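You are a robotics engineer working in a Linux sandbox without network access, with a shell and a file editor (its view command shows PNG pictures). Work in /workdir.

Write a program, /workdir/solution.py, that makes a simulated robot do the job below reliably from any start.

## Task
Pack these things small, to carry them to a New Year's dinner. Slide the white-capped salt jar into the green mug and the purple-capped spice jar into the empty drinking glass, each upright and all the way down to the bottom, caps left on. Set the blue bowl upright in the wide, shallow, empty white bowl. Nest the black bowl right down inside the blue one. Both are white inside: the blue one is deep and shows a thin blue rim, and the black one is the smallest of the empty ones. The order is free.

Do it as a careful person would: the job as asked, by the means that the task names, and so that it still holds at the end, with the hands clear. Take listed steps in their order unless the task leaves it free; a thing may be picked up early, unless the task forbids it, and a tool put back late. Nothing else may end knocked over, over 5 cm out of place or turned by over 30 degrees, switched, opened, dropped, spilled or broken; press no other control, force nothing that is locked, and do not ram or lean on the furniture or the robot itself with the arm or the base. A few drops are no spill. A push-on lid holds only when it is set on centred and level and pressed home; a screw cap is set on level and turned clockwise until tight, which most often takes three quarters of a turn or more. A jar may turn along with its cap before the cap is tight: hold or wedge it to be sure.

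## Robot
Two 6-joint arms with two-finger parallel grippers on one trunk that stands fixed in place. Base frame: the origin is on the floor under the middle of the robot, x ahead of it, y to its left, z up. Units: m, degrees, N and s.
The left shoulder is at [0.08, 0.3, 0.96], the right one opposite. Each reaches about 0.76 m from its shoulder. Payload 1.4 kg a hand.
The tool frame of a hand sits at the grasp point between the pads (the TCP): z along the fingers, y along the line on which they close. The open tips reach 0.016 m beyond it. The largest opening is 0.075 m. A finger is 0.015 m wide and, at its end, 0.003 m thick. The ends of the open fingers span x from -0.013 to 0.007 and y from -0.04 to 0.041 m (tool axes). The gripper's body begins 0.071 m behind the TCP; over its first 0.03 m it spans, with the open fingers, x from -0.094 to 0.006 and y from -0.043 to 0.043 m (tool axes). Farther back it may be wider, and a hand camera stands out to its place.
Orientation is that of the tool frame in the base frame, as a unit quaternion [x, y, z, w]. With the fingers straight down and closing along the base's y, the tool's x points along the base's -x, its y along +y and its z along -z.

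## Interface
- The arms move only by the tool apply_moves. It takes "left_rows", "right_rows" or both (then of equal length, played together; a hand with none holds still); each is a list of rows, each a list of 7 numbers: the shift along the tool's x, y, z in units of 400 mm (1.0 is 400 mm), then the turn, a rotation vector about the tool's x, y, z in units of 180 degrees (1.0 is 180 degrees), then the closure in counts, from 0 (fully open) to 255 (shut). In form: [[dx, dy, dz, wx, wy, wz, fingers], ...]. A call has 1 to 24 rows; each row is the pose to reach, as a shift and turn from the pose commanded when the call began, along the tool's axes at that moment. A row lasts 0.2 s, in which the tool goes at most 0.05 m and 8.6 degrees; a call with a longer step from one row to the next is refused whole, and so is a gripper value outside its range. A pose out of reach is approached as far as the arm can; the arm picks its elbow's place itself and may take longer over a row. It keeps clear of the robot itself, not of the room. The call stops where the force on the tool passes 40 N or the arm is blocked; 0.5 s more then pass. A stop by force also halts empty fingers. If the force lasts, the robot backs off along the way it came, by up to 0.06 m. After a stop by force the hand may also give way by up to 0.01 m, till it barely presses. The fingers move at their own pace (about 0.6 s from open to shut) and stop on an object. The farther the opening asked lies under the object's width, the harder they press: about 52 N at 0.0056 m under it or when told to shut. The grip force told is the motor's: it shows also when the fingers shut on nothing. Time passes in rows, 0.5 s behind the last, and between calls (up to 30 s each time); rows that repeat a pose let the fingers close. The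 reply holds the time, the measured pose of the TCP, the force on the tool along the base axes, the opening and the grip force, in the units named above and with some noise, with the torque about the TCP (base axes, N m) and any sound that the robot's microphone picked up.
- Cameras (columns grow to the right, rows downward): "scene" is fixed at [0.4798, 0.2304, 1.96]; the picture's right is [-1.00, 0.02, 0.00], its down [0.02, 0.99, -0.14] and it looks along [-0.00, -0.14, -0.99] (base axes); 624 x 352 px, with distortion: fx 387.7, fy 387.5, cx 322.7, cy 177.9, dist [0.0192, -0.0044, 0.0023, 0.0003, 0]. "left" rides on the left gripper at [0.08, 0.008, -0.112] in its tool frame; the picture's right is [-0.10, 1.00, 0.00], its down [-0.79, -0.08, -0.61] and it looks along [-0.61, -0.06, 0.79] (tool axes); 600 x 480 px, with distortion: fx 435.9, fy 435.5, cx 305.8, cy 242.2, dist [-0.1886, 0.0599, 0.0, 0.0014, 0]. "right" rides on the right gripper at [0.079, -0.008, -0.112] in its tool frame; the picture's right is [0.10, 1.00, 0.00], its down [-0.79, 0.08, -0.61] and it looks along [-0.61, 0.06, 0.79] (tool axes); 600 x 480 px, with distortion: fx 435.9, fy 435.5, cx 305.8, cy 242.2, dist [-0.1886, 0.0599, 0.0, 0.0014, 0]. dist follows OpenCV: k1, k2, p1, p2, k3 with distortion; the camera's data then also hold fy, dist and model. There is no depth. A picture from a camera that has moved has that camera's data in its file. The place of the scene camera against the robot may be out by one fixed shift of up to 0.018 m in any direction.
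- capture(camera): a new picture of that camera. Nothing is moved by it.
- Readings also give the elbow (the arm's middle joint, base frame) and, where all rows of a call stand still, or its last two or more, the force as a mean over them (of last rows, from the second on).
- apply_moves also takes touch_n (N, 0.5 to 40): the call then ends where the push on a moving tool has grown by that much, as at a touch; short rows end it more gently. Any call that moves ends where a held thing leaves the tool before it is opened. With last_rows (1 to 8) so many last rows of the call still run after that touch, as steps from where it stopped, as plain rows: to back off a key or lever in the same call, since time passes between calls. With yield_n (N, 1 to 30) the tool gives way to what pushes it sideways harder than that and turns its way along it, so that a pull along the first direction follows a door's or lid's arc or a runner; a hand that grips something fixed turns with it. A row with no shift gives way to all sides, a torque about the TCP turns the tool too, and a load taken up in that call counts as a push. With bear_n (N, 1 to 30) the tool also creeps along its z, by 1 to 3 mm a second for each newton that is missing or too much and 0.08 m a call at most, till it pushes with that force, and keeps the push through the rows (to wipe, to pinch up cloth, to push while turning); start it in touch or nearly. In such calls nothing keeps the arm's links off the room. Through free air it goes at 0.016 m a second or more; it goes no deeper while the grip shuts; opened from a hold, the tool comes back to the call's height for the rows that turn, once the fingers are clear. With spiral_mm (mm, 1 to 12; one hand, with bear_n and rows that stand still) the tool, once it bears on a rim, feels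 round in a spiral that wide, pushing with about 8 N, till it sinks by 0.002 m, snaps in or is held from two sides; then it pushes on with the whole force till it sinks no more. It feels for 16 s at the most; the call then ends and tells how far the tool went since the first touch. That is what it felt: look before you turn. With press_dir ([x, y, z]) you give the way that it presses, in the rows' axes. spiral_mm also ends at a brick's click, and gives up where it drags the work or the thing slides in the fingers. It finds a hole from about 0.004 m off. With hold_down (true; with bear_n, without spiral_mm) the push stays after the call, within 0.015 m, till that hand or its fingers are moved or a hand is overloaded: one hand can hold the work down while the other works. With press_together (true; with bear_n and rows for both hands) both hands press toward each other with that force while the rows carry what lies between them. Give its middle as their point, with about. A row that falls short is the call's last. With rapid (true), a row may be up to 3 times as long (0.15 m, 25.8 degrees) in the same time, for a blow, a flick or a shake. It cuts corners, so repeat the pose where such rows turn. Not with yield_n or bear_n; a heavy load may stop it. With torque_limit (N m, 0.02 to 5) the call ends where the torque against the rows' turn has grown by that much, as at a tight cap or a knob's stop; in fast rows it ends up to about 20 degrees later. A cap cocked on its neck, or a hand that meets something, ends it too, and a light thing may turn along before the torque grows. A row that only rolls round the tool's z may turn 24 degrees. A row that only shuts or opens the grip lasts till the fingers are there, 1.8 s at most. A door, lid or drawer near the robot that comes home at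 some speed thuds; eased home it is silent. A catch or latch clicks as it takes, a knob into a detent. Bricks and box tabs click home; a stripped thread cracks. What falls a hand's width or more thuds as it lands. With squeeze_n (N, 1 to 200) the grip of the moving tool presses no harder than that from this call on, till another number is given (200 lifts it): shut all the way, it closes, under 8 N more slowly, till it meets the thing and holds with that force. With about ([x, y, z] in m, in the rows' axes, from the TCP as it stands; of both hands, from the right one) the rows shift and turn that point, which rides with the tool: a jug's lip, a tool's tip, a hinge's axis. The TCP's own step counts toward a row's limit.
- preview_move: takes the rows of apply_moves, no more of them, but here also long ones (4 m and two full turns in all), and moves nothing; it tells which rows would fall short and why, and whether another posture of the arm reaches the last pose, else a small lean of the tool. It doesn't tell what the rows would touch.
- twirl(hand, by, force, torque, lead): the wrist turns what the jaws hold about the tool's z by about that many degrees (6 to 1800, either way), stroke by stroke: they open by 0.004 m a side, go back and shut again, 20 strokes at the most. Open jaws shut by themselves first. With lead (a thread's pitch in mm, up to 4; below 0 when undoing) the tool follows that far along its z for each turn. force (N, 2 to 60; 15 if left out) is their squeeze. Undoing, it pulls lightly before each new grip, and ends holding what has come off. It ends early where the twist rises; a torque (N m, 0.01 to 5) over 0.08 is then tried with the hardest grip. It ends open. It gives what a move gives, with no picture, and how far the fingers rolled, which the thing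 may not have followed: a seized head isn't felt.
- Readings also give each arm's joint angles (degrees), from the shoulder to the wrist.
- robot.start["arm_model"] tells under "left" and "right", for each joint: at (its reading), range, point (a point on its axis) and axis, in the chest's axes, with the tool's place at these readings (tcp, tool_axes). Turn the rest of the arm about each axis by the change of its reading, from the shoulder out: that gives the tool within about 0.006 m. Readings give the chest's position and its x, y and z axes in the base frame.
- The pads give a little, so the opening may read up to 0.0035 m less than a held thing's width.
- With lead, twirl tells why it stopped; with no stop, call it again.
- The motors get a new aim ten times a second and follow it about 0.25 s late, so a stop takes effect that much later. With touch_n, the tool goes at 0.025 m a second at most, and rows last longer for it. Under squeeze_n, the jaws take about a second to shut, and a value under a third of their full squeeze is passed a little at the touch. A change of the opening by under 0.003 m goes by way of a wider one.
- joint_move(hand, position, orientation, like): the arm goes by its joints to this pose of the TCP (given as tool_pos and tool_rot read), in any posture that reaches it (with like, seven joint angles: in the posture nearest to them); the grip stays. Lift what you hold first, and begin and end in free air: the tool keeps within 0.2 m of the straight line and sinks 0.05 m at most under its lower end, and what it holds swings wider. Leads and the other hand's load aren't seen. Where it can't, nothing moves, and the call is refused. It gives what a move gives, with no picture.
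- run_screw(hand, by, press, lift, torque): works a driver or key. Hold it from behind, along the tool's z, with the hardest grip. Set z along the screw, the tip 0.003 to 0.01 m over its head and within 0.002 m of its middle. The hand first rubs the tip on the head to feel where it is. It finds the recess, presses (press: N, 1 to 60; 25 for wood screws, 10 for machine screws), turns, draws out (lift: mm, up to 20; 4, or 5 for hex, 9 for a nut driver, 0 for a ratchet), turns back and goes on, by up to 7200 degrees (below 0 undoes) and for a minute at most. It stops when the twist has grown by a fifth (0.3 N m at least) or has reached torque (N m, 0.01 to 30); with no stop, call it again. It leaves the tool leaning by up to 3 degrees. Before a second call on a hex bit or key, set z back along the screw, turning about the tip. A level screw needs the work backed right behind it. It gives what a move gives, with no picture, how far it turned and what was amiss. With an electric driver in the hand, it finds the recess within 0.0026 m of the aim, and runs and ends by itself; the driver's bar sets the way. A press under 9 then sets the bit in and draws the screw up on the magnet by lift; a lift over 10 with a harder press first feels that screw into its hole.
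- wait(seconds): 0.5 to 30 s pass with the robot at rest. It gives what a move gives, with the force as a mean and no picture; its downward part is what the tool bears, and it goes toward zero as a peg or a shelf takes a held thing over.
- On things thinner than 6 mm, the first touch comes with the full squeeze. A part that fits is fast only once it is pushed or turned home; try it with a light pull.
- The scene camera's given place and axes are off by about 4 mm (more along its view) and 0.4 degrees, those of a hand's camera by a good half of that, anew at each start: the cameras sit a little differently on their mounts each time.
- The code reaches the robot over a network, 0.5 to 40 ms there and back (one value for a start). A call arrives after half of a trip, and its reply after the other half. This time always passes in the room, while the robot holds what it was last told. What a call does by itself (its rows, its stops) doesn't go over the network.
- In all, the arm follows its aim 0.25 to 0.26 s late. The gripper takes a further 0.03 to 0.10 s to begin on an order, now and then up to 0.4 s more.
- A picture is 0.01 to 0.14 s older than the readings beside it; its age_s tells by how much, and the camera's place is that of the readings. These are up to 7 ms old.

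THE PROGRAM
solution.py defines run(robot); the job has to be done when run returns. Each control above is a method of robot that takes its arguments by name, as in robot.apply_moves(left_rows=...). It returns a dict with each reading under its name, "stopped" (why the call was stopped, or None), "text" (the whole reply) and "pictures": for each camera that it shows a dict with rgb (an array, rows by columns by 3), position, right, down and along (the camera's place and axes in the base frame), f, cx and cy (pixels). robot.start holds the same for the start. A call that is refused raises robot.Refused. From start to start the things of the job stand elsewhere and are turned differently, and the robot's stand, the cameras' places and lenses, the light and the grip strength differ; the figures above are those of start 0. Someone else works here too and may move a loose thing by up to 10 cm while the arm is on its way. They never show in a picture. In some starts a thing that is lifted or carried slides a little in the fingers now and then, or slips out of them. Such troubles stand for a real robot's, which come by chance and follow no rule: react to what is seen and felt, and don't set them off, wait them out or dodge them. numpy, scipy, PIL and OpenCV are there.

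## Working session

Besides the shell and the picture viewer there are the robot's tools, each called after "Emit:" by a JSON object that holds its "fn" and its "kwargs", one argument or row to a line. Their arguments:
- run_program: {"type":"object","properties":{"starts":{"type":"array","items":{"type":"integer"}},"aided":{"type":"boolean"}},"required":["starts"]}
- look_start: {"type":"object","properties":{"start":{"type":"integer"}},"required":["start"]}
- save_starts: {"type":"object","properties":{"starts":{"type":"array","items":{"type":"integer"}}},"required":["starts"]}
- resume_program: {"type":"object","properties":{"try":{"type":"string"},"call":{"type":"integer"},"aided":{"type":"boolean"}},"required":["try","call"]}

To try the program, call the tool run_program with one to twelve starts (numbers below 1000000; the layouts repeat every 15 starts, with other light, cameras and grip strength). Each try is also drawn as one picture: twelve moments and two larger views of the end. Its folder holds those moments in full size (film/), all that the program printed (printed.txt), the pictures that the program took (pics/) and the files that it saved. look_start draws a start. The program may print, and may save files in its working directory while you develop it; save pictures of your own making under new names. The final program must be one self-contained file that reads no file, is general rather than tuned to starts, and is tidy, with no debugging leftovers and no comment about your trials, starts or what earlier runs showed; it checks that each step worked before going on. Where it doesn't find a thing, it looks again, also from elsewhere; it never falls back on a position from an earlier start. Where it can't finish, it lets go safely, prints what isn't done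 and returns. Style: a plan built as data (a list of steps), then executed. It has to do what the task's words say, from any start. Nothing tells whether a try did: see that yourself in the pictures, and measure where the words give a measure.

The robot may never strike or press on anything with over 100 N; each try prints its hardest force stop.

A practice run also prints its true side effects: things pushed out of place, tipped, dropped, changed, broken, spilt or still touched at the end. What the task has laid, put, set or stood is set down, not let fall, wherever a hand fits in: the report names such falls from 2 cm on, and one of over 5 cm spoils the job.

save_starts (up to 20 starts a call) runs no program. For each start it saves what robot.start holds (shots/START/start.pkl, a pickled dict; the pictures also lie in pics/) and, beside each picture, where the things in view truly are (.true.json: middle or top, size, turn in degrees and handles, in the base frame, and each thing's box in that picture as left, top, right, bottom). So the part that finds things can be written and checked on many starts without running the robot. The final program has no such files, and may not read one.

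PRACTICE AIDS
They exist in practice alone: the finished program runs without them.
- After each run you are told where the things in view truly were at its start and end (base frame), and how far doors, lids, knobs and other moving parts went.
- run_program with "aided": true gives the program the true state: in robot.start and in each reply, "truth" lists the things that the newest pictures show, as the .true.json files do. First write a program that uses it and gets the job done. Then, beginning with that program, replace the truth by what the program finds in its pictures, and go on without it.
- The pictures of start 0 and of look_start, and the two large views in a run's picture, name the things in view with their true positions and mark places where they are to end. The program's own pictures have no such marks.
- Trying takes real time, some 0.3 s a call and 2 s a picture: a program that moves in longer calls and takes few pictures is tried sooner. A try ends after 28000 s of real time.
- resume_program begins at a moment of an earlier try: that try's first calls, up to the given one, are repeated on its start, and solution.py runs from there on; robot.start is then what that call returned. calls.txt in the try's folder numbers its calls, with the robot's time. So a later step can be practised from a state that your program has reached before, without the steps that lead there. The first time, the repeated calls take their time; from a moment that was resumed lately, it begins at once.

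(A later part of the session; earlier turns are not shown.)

View /workdir/view/m.png

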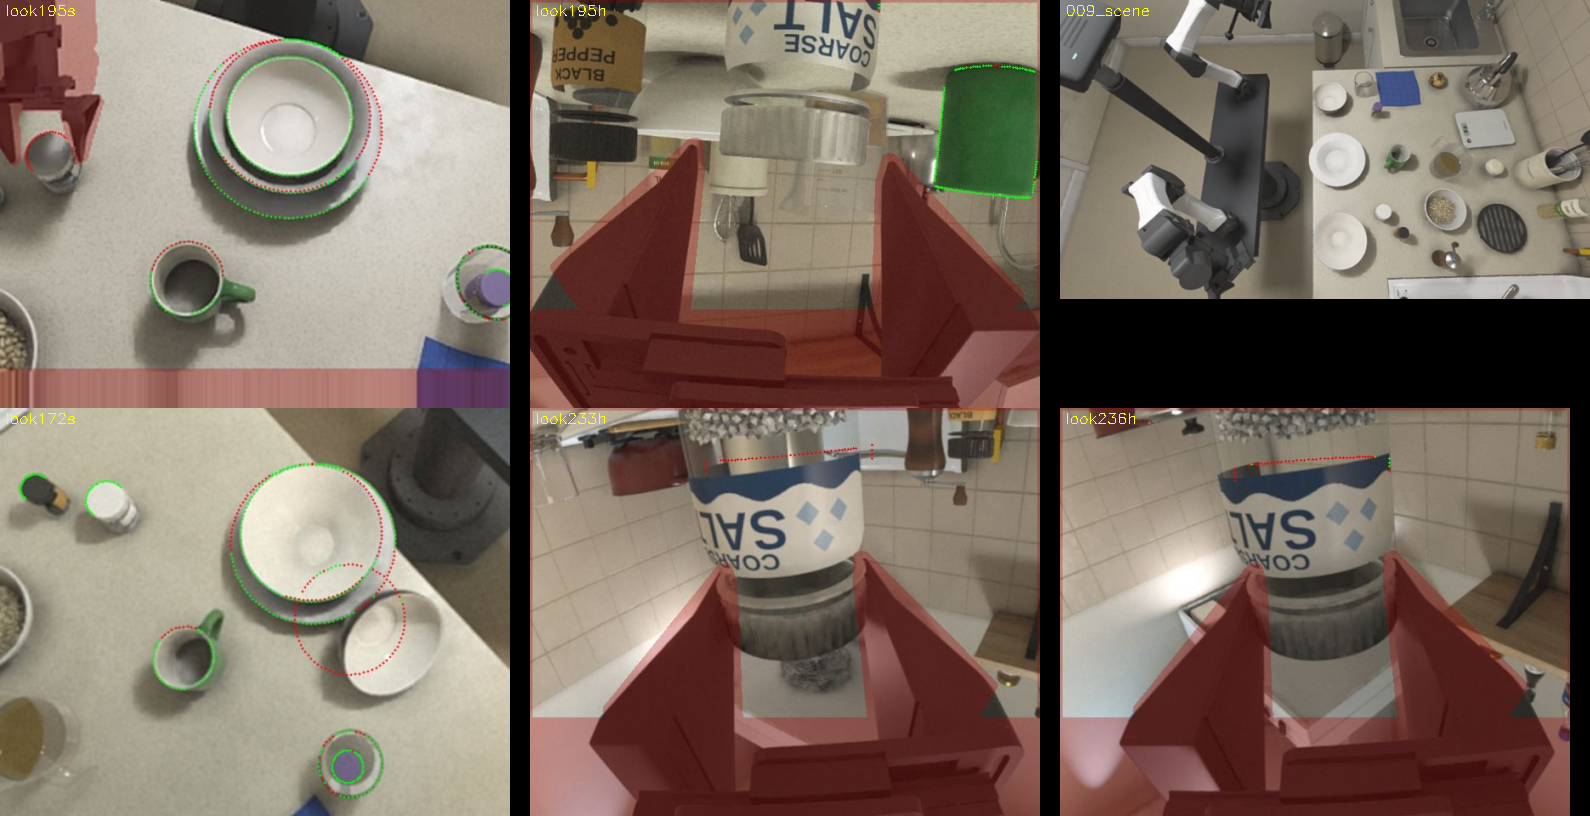

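```bash
cd /workdir && wc -l src/*.py dev/*.py && cat src/p1_base.py src/p2_vision.py
```

```text
   204 src/p1_base.py
   514 src/p2_vision.py
   218 src/p3_hand.py
   258 src/p4_room.py
   208 src/p5_plan.py
   248 src/p6_job.py
     6 dev/build.py
    75 dev/cal1.py
    35 dev/cal2.py
    14 dev/cases.py
    32 dev/common.py
    18 dev/e1.py
    30 dev/e2.py
    16 dev/e3.py
    27 dev/fake.py
    23 dev/fake2.py
    21 dev/feas.py
    48 dev/feas2.py
    16 dev/fing.py
    34 dev/harness.py
    66 dev/hooks.py
    39 dev/kin.py
     9 dev/mont.py
    52 dev/mv0.py
    35 dev/prof.py
    33 dev/replay.py
    18 dev/t_det.py
    43 dev/t_edge.py
    19 dev/t_fing.py
    19 dev/t_held.py
    17 dev/t_plan.py
    28 dev/t_play.py
    15 dev/t_route.py
     9 dev/t_track.py
    10 dev/t_truth.py
    33 dev/vis0.py
    22 dev/x1.py
  2512 total
"""Packs two jars into a mug and a glass, and nests three bowls.

Every thing of the job is a solid of revolution. The program finds them by
their rims and outlines, calibrates both arms and the scene camera against
them, and then works through PLAN. Each step is planned against reach and
clearance, steered by fresh pictures, and checked before the next one begins.
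Units are metres and radians, unless a name or docstring says degrees.
"""
from collections import namedtuple
from contextlib import contextmanager
from copy import copy
from functools import partial

import cv2
import numpy as np
from scipy.linalg import block_diag
from scipy.spatial.transform import Rotation

COUNTER = 0.914
UP = np.array([0.0, 0.0, 1.0])
FULL_OPENING = 0.075


class Trouble(Exception):
    """A step can't go on as it was planned."""


# ---------------------------------------------------------------- geometry

def unit(v):
    return v / (np.linalg.norm(v, axis=-1, keepdims=True) + 1e-12)


def dot(a, b):
    return (a * b).sum(-1)


def turn(rotvec):
    return Rotation.from_rotvec(rotvec).as_matrix()


def turn_between(r_from, r_to):
    """The rotation vector, in base axes, that takes r_from to r_to."""
    return Rotation.from_matrix(r_to @ np.swapaxes(r_from, -1, -2)).as_rotvec()


def turn_onto(a, b):
    """The shortest rotation that takes the direction a to b."""
    normal = np.cross(a, b)
    return turn(unit(normal) * np.arctan2(np.linalg.norm(normal, axis=-1), dot(a, b))[..., None])


def level(heading):
    """The level direction with this heading."""
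    heading = np.asarray(heading, float)
    return np.stack([np.cos(heading), np.sin(heading), 0 * heading], -1)


def heading_of(v):
    return np.arctan2(v[..., 1], v[..., 0])


def flat(v):
    return v * [1, 1, 0]


def tool_axes(heading, pitch, roll=0.0):
    """Tool axes with the fingers pitched from straight down toward a heading."""
    angles = np.stack(np.broadcast_arrays(heading, np.pi - pitch, roll), -1)
    return Rotation.from_euler("ZYZ", angles).as_matrix()


def axes_of(*columns):
    u, _, vt = np.linalg.svd(np.array(columns, float).T)
    return u @ vt


def swing(point, origins, axes):
    """The twists at a point, as columns, of turns about axes (rows) through origins."""
    return np.vstack([np.cross(axes, point - origins).T, np.transpose(axes)])


def slide(axes):
    """The twists, as columns, of shifts along axes (rows)."""
    return np.vstack([np.transpose(axes), np.zeros((3, len(axes)))])


class Pose(namedtuple("Pose", "p R")):
    """A place and its axes (columns of R), or a whole row of them."""

    def to_base(self, points):
        return self.p[..., None, :] + points @ np.swapaxes(self.R, -1, -2)

    def times(self, other):
        return Pose(self.p + (self.R @ other.p[..., None])[..., 0], self.R @ other.R)

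    def inverse(self):
        return Pose(-self.p @ self.R, self.R.T)

    def shifted(self, shift):
        return Pose(self.p + shift, self.R)

    def twisted(self, twist):
        """Shifted by twist[:3] and turned on the spot by twist[3:]."""
        return Pose(self.p + twist[..., :3], turn(twist[..., 3:]) @ self.R)

    def turned_about(self, point, rotation):
        return Pose(point + rotation @ (self.p - point), rotation @ self.R)

    def twist_to(self, other):
        return np.concatenate([other.p - self.p, turn_between(self.R, other.R)], -1)

    def near(self, other, within):
        """Whether the other pose is within this distance, and turned by less than ten times as much."""
        twist = self.twist_to(other)
        return np.linalg.norm(twist[:3]) < within and np.linalg.norm(twist[3:]) < 10 * within

    def at(self, index):
        return Pose(self.p[index], self.R[index])


def row_of(poses):
    """Joins single poses and rows of poses into one row."""
    return Pose(np.concatenate([np.reshape(pose.p, (-1, 3)) for pose in poses]),
                np.concatenate([np.reshape(pose.R, (-1, 3, 3)) for pose in poses]))


def straight(poses, step=0.012, angle=np.radians(4)):
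    """A closely spaced row of poses along straight legs through the given ones."""
    legs = [poses[0]]
    for a, b in zip(poses, poses[1:]):
        twist = a.twist_to(b)
        count = int(max(np.linalg.norm(twist[:3]) / step, np.linalg.norm(twist[3:]) / angle)) + 1
        legs.append(a.twisted(np.linspace(0, 1, count + 1)[1:, None] * twist))
    return row_of(legs)


class Chain:
    """Closed-form kinematics of one arm, with its lengths taken from the arm model.

    The joints are heading, shoulder (from upright), elbow bend, wrist bend,
    side bend and roll.
    """

    def __init__(self, model, chest):
        point = np.array(model["point"]) + chest
        roll_axis = unit(np.array(model["axis"][6]))
        crossing = point[6] + roll_axis * dot(point[5] - point[6], roll_axis)
        tool = Pose(np.array(model["tcp"]) + chest, axes_of(*model["tool_axes"]))
        self.base = np.r_[point[0, :2], point[1, 2]]
        self.offset = np.linalg.norm(point[1] - self.base)
        self.upper = np.linalg.norm(point[3] - point[1])
        self.fore = np.linalg.norm(point[4] - point[3])
        self.link = np.linalg.norm(crossing - point[4])
        self.crossing = (crossing - tool.p) @ tool.R
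        real = [0, 1, 3, 4, 5, 6]
        span = np.radians(np.array(model["range"])[real] - np.array(model["at"])[real, None])
        self.limits = self.joints(tool)[0][:, None] + span
        self.limits[0] = np.radians([-120, 120])

    def joints(self, pose):
        """The joint angles for a pose, and how far the arm could stretch beyond it."""
        crossing = pose.p + pose.R @ self.crossing
        heading = heading_of(crossing - self.base)
        out, left = level(heading), level(heading + np.pi / 2)
        z = pose.R[..., 2]
        side = np.arcsin(np.clip(dot(z, left), -1, 1))
        slope = np.arctan2(dot(z, out), z[..., 2]) % (2 * np.pi)
        link = np.sin(slope)[..., None] * out + np.cos(slope)[..., None] * UP
        wrist = crossing - self.link * link - self.base
        ahead, above = dot(wrist, out) - self.offset, wrist[..., 2]
        stretch = np.hypot(ahead, above)
        cosine = (stretch**2 - self.upper**2 - self.fore**2) / (2 * self.upper * self.fore)
        elbow = np.arccos(np.clip(cosine, -1, 1))
        shoulder = np.arctan2(ahead, above) - np.arctan2(
            self.fore * np.sin(elbow), self.upper + self.fore * np.cos(elbow))
        x = np.cross(left, link)
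        roll = np.arctan2(dot(pose.R[..., 0], np.cross(z, x)), dot(pose.R[..., 0], x))
        angles = np.stack([heading, shoulder, elbow, slope - shoulder - elbow, side, roll], -1)
        return angles, self.upper + self.fore - stretch

    def place(self, angles):
        """The tool's pose, and a point on each joint's axis with that axis."""
        out, left = level(angles[..., 0]), level(angles[..., 0] + np.pi / 2)
        slopes = np.cumsum(angles[..., 1:4], -1)
        points = [self.base + 0 * out, self.base + self.offset * out]
        for index, length in enumerate((self.upper, self.fore, self.link)):
            slope = slopes[..., index, None]
            link = np.sin(slope) * out + np.cos(slope) * UP
            points.append(points[-1] + length * link)
        side, roll = angles[..., 4, None], angles[..., 5, None]
        z = np.cos(side) * link + np.sin(side) * left
        unrolled = np.cross(left, link)
        x = np.cos(roll) * unrolled + np.sin(roll) * np.cross(z, unrolled)
        R = np.stack([x, np.cross(z, x), z], -1)
        axes = np.stack([UP + 0 * out, left, left, left, -unrolled, z], -2)
        return Pose(points[-1] - R @ self.crossing, R), np.stack(points + points[-1:], -2), axes

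    def spare(self, pose, offsets):
        """What is left of the reach and the joints' ranges, in metres; below 0 is out of reach."""
        angles, stretch = self.joints(pose)
        angles = angles - offsets
        room = np.minimum(angles - self.limits[:, 0], self.limits[:, 1] - angles)
        return np.minimum(stretch, 0.15 * room.min(-1))
# ------------------------------------------------------------------ things

# A cue is a colour mix that is higher on one side of an edge, or along a thin line.
Cue = namedtuple("Cue", "mix line strong")
WHITE = Cue((0.15, 0.15, 0.7), False, 0.08)
DARK = Cue((-0.33, -0.33, -0.33), False, 0.12)
GREEN = Cue((-0.5, 1.0, -0.5), False, 0.06)
PURPLE = Cue((0.5, -1.0, 0.5), False, 0.05)
BLUE = Cue((-1.0, 0.0, 1.0), False, 0.08)
BRIGHT_LINE = Cue((0.5, 0.0, 0.5), True, 0.03)
DARK_LINE = Cue((-0.33, -0.33, -0.33), True, 0.03)

# A ring is a circle round a thing's axis. Its part is "rim" (all round, seen from above, with the
# cue inside), "far" (where it is the outline, likewise), "lip" (the near half, with the cue outside)
# or "band" (on the near wall, with the cue above).
Ring = namedtuple("Ring", "cue radius height part")
# Flanks are the two side outlines of a cylinder.
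Flanks = namedtuple("Flanks", "cue radius low high")
# The outline is a list of (radius, height). Floor is the height at which a thing rests inside, or
# None for a closed one. It is searched for by its mark, which has to reach score, and the brightness
# inside the mark, against that around it, has to lie in the range shade. Its edges serve for fits.
Shape = namedtuple("Shape", "label outline floor mark score shade edges")

WHITE_RIM = Ring(WHITE, .115, .044, "rim")
BLUE_RIM = Ring(WHITE, .094, .085, "rim")
BLACK_RIM = Ring(WHITE, .073, .068, "rim")
GLASS_RIM = Ring(DARK_LINE, .0388, .091, "rim")
SALT_CAP = Ring(WHITE, .0264, .083, "far")
SPICE_CAP = Ring(PURPLE, .0188, .0885, "far")
PEPPER_CAP = Ring(DARK, .0188, .0885, "far")

SHAPES = {
    "white": Shape("white bowl", [(.055, 0), (.085, .036), (.115, .041), (.115, .045)], .009,
                   WHITE_RIM, .55, (.9, 2), [WHITE_RIM]),
    "blue": Shape("blue bowl", [(.034, 0), (.043, .01), (.074, .05), (.095, .085)], .018,
                  BLUE_RIM, .5, (.8, 2), [BLUE_RIM, Ring(BLUE, .0925, .0845, "lip")]),
    "black": Shape("black bowl", [(.034, 0), (.043, .01), (.063, .03), (.072, .05), (.075, .068)], .01,
                   BLACK_RIM, .5, (.92, 2), [BLACK_RIM, Ring(DARK, .073, .068, "lip")]),
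    "mug": Shape("green mug", [(.0395, 0), (.0395, .095)], .007,
                 Ring(BRIGHT_LINE, .0375, .095, "rim"), .28, (.2, 1.5),
                 [Ring(WHITE, .0392, .095, "far"), Ring(GREEN, .0375, .0945, "lip"),
                  Flanks(GREEN, .039, .012, .09), Ring(GREEN, .038, .002, "band")]),
    "glass": Shape("drinking glass", [(.036, 0), (.04, .092)], .012, GLASS_RIM, .38, (.5, 1.1), [GLASS_RIM]),
    "salt": Shape("salt jar", [(.027, 0), (.027, .083)], None, SALT_CAP, .65, (1.0, 3),
                  [SALT_CAP, Flanks(BLUE, .027, .024, .028), Ring(BLUE, .027, .0235, "band")]),
    "spice": Shape("spice jar", [(.02, 0), (.02, .089)], None, SPICE_CAP, .55, (.3, 1.0),
                   [SPICE_CAP, Flanks(PURPLE, .0194, .074, .087), Ring(PURPLE, .0195, .073, "band"),
                    Flanks(PURPLE, .02, .026, .052), Ring(PURPLE, .02, .024, "band")]),
    "pepper": Shape("pepper jar", [(.02, 0), (.02, .089)], None, PEPPER_CAP, .6, (0, .45), [PEPPER_CAP]),
    "handle": Shape("mug handle", [(.016, .02), (.016, .086)], None, None, None, None, []),
}

# Points on an edge, the edge's direction there, and the way to the side with the cue.
Samples = namedtuple("Samples", "cue points along inward")


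class Thing:
    """A thing whose pose is at the middle of its foot, with z along its axis."""

    def __init__(self, name, pose):
        self.name, self.shape, self.pose = name, SHAPES[name], pose
        self.radius, self.height = self.shape.outline[-1]
        self.is_jar = self.shape.floor is None

    @classmethod
    def standing(cls, name, foot):
        return cls(name, Pose(np.array(foot, float), np.eye(3)))

    @property
    def foot(self):
        return self.pose.p

    @property
    def axis(self):
        return self.pose.R[:, 2]

    @property
    def top(self):
        return self.foot + self.height * self.axis

    @property
    def tilt(self):
        return np.arccos(np.clip(self.axis[2], -1, 1))

    def section(self, points):
        """The points as (radius, height) about the thing's axis, and the wall's radius at each."""
        local = (points - self.foot) @ self.pose.R
        radii, heights = np.array(self.shape.outline).T
        wall = np.interp(local[..., 2], heights, radii, left=0, right=0)
        return np.stack([np.hypot(local[..., 0], local[..., 1]), local[..., 2]], -1), wall

    def distance(self, points):
        """How far points lie outside the thing, whose hollow counts as solid."""
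        spot, wall = self.section(points)
        outline = np.array(self.shape.outline)
        corners = np.vstack([[-1, outline[0, 1]], outline, [-1, outline[-1, 1]]])
        gap = np.inf
        for a, b in zip(corners, corners[1:]):
            share = np.clip((spot - a) @ (b - a) / dot(b - a, b - a), 0, 1)
            gap = np.minimum(gap, np.linalg.norm(spot - a - share[..., None] * (b - a), axis=-1))
        return np.where(spot[..., 0] < wall, -gap, gap)

    def holds(self, other):
        """Whether the other thing's foot lies in this one's hollow."""
        return not self.is_jar and self.radius > other.radius and self.distance(other.foot + 0.002 * UP) < 0

    def hides(self, points, eye):
        """Which of the points the thing hides from the eye."""
        steps = np.minimum(np.arange(0.002, 0.2, 0.006), np.linalg.norm(eye - points, axis=-1).min())
        spot, wall = self.section(points[:, None] + steps[:, None] * unit(eye - points)[:, None])
        inside = spot[..., 0] < wall
        return inside.any(1) & (self.is_jar | (~inside & (wall > 0)).any(1))

    def skin(self):
        """Points on the outside, in the thing's own axes."""
        around = level(np.arange(16) * np.pi / 8)
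        return np.vstack([radius * around + height * UP for radius, height in self.shape.outline])

    def samples(self, view):
        """The thing's edges as the view would show them."""
        eye = (view.pose.p - self.foot) @ self.pose.R
        per_metre = view.focal[0] / np.linalg.norm(eye - self.height * UP) / 2.5
< truncated lines 366-465 >
...      """The cue's channel at these points, and nan where the picture doesn't show them."""
        pixels = self.project(points)
        return np.where(self.shows(pixels), sample(self.channel(cue, 0.8), pixels), np.nan)

    def edge_pixels(self, edge):
        """Where an edge's samples lie in the picture, and its normals toward the cue."""
        pixels = self.project(edge.points)
        along = unit(self.project(edge.points + 1e-4 * edge.along) - pixels)
        normals = along[:, ::-1] * [1, -1]
        inward = self.project(edge.points + 1e-4 * edge.inward) - pixels
        return pixels, normals * np.sign(dot(normals, inward))[:, None]

    def response(self, cue, pixels, normals, blur):
        """How strongly the cue shows across given normals, and what speaks against it."""
        image = self.channel(cue, blur)
        across = normals * (2.0 if cue.line else 1.3) * blur
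        along = across[..., ::-1] * [1, -1]
        inside, outside = sample(image, pixels + across), sample(image, pixels - across)
        against = np.abs(sample(image, pixels + along) - sample(image, pixels - along)) / cue.strong
        if cue.line:
            return (sample(image, pixels) - np.maximum(inside, outside)) / cue.strong, against / 2
        return (inside - outside) / cue.strong, against

    def edge_offsets(self, cue, pixels, normals, reach):
        """For each pixel, how far along its normal the best edge lies, and whether there is one."""
        steps = np.arange(-reach - 0.5, reach + 0.6, 0.5)
        places = pixels[:, None] + steps[:, None] * normals[:, None]
        strength, against = self.response(cue, places, normals[:, None], 0.9)
        before, middle, after = strength[:, :-2], strength[:, 1:-1], strength[:, 2:]
        peak = (middle >= before) & (middle > after) & (middle > 0.3) & (middle > 1.5 * against[:, 1:-1])
        peak &= self.shows(places[:, 1:-1])
        merit = peak * np.sqrt(np.clip(middle, 0, 4)) * np.exp(-1.2 * (steps[1:-1] / reach)**2)
        best = np.arange(len(pixels)), merit.argmax(1)
        bend = np.minimum(before[best] - 2 * middle[best] + after[best], -1e-6)
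        nudge = np.clip(0.25 * (before[best] - after[best]) / bend, -0.5, 0.5)
        return steps[1:-1][best[1]] + nudge, merit[best] > 0

    def match(self, cue, pixels, normals, blur):
        """For each row of edge pixels, how well it matches the blurred picture."""
        strength, against = self.response(cue, pixels, normals, blur)
        strength = np.maximum(strength - against, 0) * self.shows(pixels)
        return (strength / (strength + 1)).sum(-1)

    def blur_for(self, thing, length):
        """A length at the thing, in whole pixels."""
        return max(round(length * self.focal[0] / np.linalg.norm(thing.top - self.pose.p)), 1)

    def support(self, thing):
        """How many edge samples the thing has, how many the picture should show, and how many it does."""
        total = shown = found = 0
        for edge in thing.samples(self):
            pixels, normals = self.edge_pixels(edge)
            offsets, sharp = self.edge_offsets(edge.cue, pixels, normals, 3)
            free = self.shows(pixels)
            total += len(free)
            shown += free.sum()
            found += (free & sharp & (np.abs(offsets) < 1.3)).sum()
        return Support(total, shown, found)


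class Support(namedtuple("Support", "total shown found")):
    @property
    def confirms(self):
        return self.found >= max(12, 0.5 * self.shown)

    def beats(self, other):
        """Whether this is a thing's place rather than the other."""
        return self.found / max(self.total, 24) > max(0.5, other.found / max(other.shown, 1) + 0.2)

    @property
    def denies(self):
        return self.shown >= 16 and self.found < 0.22 * self.shown


def spread(*slack):
    """The covariance of parts that are each uncertain by so much."""
    return np.diag(np.square(slack))


STILL = spread(*[1e-5] * 6)


def fit(views, view_spread, things, thing_spreads, reaches):
    """Moves views and things till the things' edges lie on those of the pictures.

    The spreads are the covariances of their twists: one for all views, and one for each thing.
    reaches gives the search width in pixels for each round.
    """
    starts = [thing.pose for thing in things]
    stiffness = np.linalg.inv(block_diag(view_spread, *thing_spreads))
    state = np.concatenate([view.guess.twist_to(view.pose) for view in views] + [np.zeros(6)] * len(things))
    for reach in reaches:
        slopes, offsets = edge_equations(views, things, reach)
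        step = np.zeros(len(state))
        for _ in range(5):
            weights = 1 / (1 + ((offsets - slopes @ step) / (0.3 * reach))**2)**2
            step = np.linalg.solve(slopes.T @ (weights[:, None] * slopes) + stiffness,
                                   slopes.T @ (weights * offsets) - stiffness @ state)
        state += step
        twists = state.reshape(-1, 6)
        for view, twist in zip(views, twists):
            view.pose = view.guess.twisted(twist)
        for thing, start, twist in zip(things, starts, twists[len(views):]):
            thing.pose = start.twisted(twist)


def edge_equations(views, things, reach):
    """One linear equation in the twists of views and things for each edge sample that is found."""
    count = len(views) + len(things)
    all_slopes, all_offsets = [np.zeros((0, 6 * count))], [np.zeros(0)]
    for v, view in enumerate(views):
        for t, thing in enumerate(things, len(views)):
            for edge in thing.samples(view):
                pixels, normals = view.edge_pixels(edge)
                offsets, found = view.edge_offsets(edge.cue, pixels, normals, reach)
                found &= view.shows(pixels)
                points, pixels, normals = edge.points[found], pixels[found], normals[found]
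                nudged = view.project(points[:, None] + 1e-5 * np.eye(3))
                pull = dot(nudged - pixels[:, None], normals[:, None]) / 1e-5
                slopes = np.zeros((len(points), count, 6))
                slopes[:, v] = -np.hstack([pull, np.cross(points - view.pose.p, pull)])
                slopes[:, t] = np.hstack([pull, np.cross(points - thing.pose.p, pull)])
                all_slopes.append(slopes.reshape(len(points), 6 * count))
                all_offsets.append(offsets[found])
    return np.vstack(all_slopes), np.concatenate(all_offsets)


def aim_roughly(view, things):
    """Turns a view whose axes may be several degrees out onto the things that it shows."""
    steps = np.arange(-75, 76, 3)
    shifts = np.stack(np.meshgrid(steps, steps), -1).reshape(-1, 2)
    options = []
    for roll in np.radians(np.arange(-6, 6.1, 2)):
        view.pose = Pose(view.guess.p, view.guess.R @ turn([0, 0, roll]))
        match = np.zeros(len(shifts))
        for edge in (edge for thing in things for edge in thing.samples(view)):
            pixels, normals = view.edge_pixels(edge)
            match += view.match(edge.cue, pixels[::2] + shifts[:, None], normals[::2], 2.2)
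        right, down = shifts[match.argmax()] / view.focal
        options.append((match.max(), view.pose.R @ turn([down, -right, 0])))
    view.pose = Pose(view.guess.p, max(options, key=lambda option: option[0])[1])


def search(score, anchor, pose, slack, margin=0.03):
    """The best pose, with its score, among those that differ from pose by a twist of the anchor.

    The twist is in the anchor's axes and about as large as slack. score takes a row of poses and a
    length by which to blur the pictures, and gives up to 1 for each pose. A new pose has to beat
    the given one by margin.
    """
    chance = np.random.default_rng(0)
    relative = anchor.inverse().times(pose)
    middle, cloud = np.zeros(6), np.eye(6)
    for blur in (0.003, 0.003, 0.002, 0.0015, 0.001, 0.0007, 0.0005):
        tries = chance.multivariate_normal(middle, cloud, 1500)
        twists = tries * slack
        poses = anchor.times(Pose(twists[:, :3], turn(twists[:, 3:]))).times(relative)
        order = np.argsort(0.004 * dot(tries, tries) - score(poses, blur))
        middle, cloud = tries[order[:8]].mean(0), 1.5 * np.cov(tries[order[:30]].T)
    before, after = score(row_of([pose, poses.at(order[0])]), 0.001)
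    return (poses.at(order[0]), after) if after > before + margin else (pose, before)


def edge_score(views, thing):
    """A score for poses of the thing: how well its edges match the views."""
    edges = [(view, edge.cue, (edge.points - thing.foot) @ thing.pose.R, *view.edge_pixels(edge))
             for view in views for edge in thing.samples(view)]

    def score(poses, blur):
        total, count = np.zeros(len(poses.p)), 1
        for view, cue, points, pixels, normals in edges:
            shown = view.shows(pixels)
            count += shown.sum()
            total += view.match(cue, view.project(poses.to_base(points[shown])), normals[shown],
                                view.blur_for(thing, blur))
        return total / count

    return score


class Imprint:
    """The pattern on the near side of a jar, by which it is recognised in later views."""

    def __init__(self, view, jar):
        eye = (view.pose.p - jar.foot) @ jar.pose.R
        around = jar.radius * level(heading_of(eye) + np.arcsin(np.linspace(-0.95, 0.95, 17)))
        points = (around + np.arange(0.018, jar.height + 0.003, 0.0025)[:, None, None] * UP).reshape(-1, 3)
        self.view, self.jar, self.cue = view, copy(jar), jar.shape.edges[-1].cue
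        self.points = points[view.shows(view.project(jar.pose.to_base(points)))]

    def pattern(self, view, poses, blur):
        pixels = view.project(poses.to_base(self.points))
        return sample(view.channel(self.cue, self.view.blur_for(self.jar, blur)), pixels), view.shows(pixels)

    def likeness(self, view, poses, blur):
        """The correlation with the pattern that the view shows, for each pose of the jar."""
        patterns, shown = self.pattern(view, poses, blur)
        pair = [patterns, self.pattern(self.view, self.jar.pose, blur)[0]]
        count = shown.sum(-1, keepdims=True) + 1
        pair = [unit((one - dot(one, shown)[..., None] / count) * shown) for one in pair]
        return dot(*pair)


# The part of the counter that is searched, as a grid.
CELL = 0.002
AREA = np.stack(np.meshgrid(np.arange(0.3, 0.92, CELL), np.arange(-0.7, 0.7, CELL), [0.0],
                            indexing="ij"), -1)[:, :, 0]


def ring_places(view, name, base):
    """The feet, on the height base, at which a thing's top ring is seen, best first."""
    shape = SHAPES[name]
    ring = shape.mark
    pixels = view.project(AREA + (base + ring.height) * UP)
    image, shown = sample(view.channel(ring.cue, 0.8), pixels), view.shows(pixels)
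    width = max(1.5 * (view.pose.p[2] - base) / view.focal[0] / CELL, 1.5)

    def moved(layer, shift):
        matrix = np.float32([[1, 0, -shift[1]], [0, 1, -shift[0]]])
        return cv2.warpAffine(layer, matrix, layer.shape[::-1], borderMode=cv2.BORDER_REPLICATE)

    score = np.zeros(image.shape, np.float32)
    directions = level(np.arange(32) * np.pi / 16)
    for outward in directions:
        inside, outside = moved(image, -width * outward), moved(image, width * outward)
        along = width * np.cross(UP, outward)
        against = np.abs(moved(image, along) - moved(image, -along))
        if ring.cue.line:
            strength = np.maximum(image - np.maximum(inside, outside) - against / 4, 0) * shown
        else:
            strength = np.maximum(inside - outside - against, 0) * shown
        vote = strength / (strength + ring.cue.strong / 2) / len(directions)
        score += moved(vote, ring.radius / CELL * outward)
    peaks = (score == cv2.dilate(score, np.ones((11, 11)))) & (score > shape.score)
    return AREA[peaks][np.argsort(-score[peaks])] + base * UP


def disc(thing, inner, outer, height):
    """Points between two radii about the thing's axis."""
    radii = np.linspace(inner, outer, 7)[:, None, None]
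    return thing.pose.to_base((radii * level(np.arange(24) * np.pi / 12)).reshape(-1, 3) + height * UP)


def shade_fits(view, thing):
    """Whether the thing's inside is as bright as it should be; a filled one's isn't."""
    inside = -view.values(DARK, disc(thing, 0, 0.7 * thing.radius, 0.85 * thing.height))
    around = -view.values(DARK, disc(thing, 1.3 * thing.radius, 1.3 * thing.radius + 0.03, thing.height / 2))
    if np.isnan(inside).all() or np.isnan(around).all():
        return False
    low, high = thing.shape.shade
    return low < np.nanmedian(inside) / np.nanpercentile(around, 60) < high


def find(view, name, others, near=None):
    """The thing where it stands free on the counter, or None; places near a point come first."""
    feet = list(ring_places(view, name, COUNTER))
    if near is not None:
        feet.sort(key=lambda foot: np.linalg.norm(foot - near) > 0.15)
    for foot in feet:
        thing = Thing.standing(name, foot)
        outline = thing.pose.to_base(thing.skin())
        clear = all(other.distance(outline).min() > -0.012 and not other.holds(thing) for other in others)
        if clear and shade_fits(view, thing):
            return thing
    return None


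def handle_of(view, mug):
    """The mug's handle, as an upright cylinder where most green stands out from the mug."""
    headings = np.radians(np.arange(0, 360, 6))
    spots = [Thing.standing("handle", mug.foot + 0.06 * level(heading)) for heading in headings]
    arch = [(0.05, 0.082), (0.06, 0.08), (0.068, 0.072), (0.073, 0.055), (0.066, 0.035)]
    points = np.array([mug.foot + out * level(headings) + up * UP for out, up in arch])
    beside = ~mug.hides(points.reshape(-1, 3), view.pose.p).reshape(points.shape[:2])
    behind = points + 0.02 * unit(points - view.pose.p)
    beside &= ~mug.hides(behind.reshape(-1, 3), 2 * mug.top - view.pose.p).reshape(points.shape[:2])
    green = np.nan_to_num(view.values(GREEN, points))
    return spots[np.argmax(np.where(beside, green, 0.3 * green).sum(0))]


def counter_edge(view, things):
    """How far ahead the counter begins: the nearest line across before which the colour changes."""
    feet = np.array([thing.foot for thing in things])
    ahead = np.arange(feet[:, 0].min() - 0.03, 0.2, -CELL)
    across = np.arange(feet[:, 1].min() - 0.1, feet[:, 1].max() + 0.05, 0.004)
    points = np.stack(np.meshgrid(ahead, across, [COUNTER], indexing="ij"), -1)[:, :, 0]
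    colours = np.stack([view.values(cue, points) / cue.strong for cue in (DARK, BLUE)], -1)
    for thing in things:
        colours[thing.hides(points.reshape(-1, 3), view.pose.p).reshape(points.shape[:2])] = np.nan
    change = np.nan_to_num(np.linalg.norm(colours[4:] - colours[:-4], axis=-1))
    strength = np.percentile(change, 60, axis=1)
    first = np.argmax(strength > min(0.5 * strength.max(), 0.6))
    return ahead[2 + first + np.argmax(strength[first:first + 4])]
```

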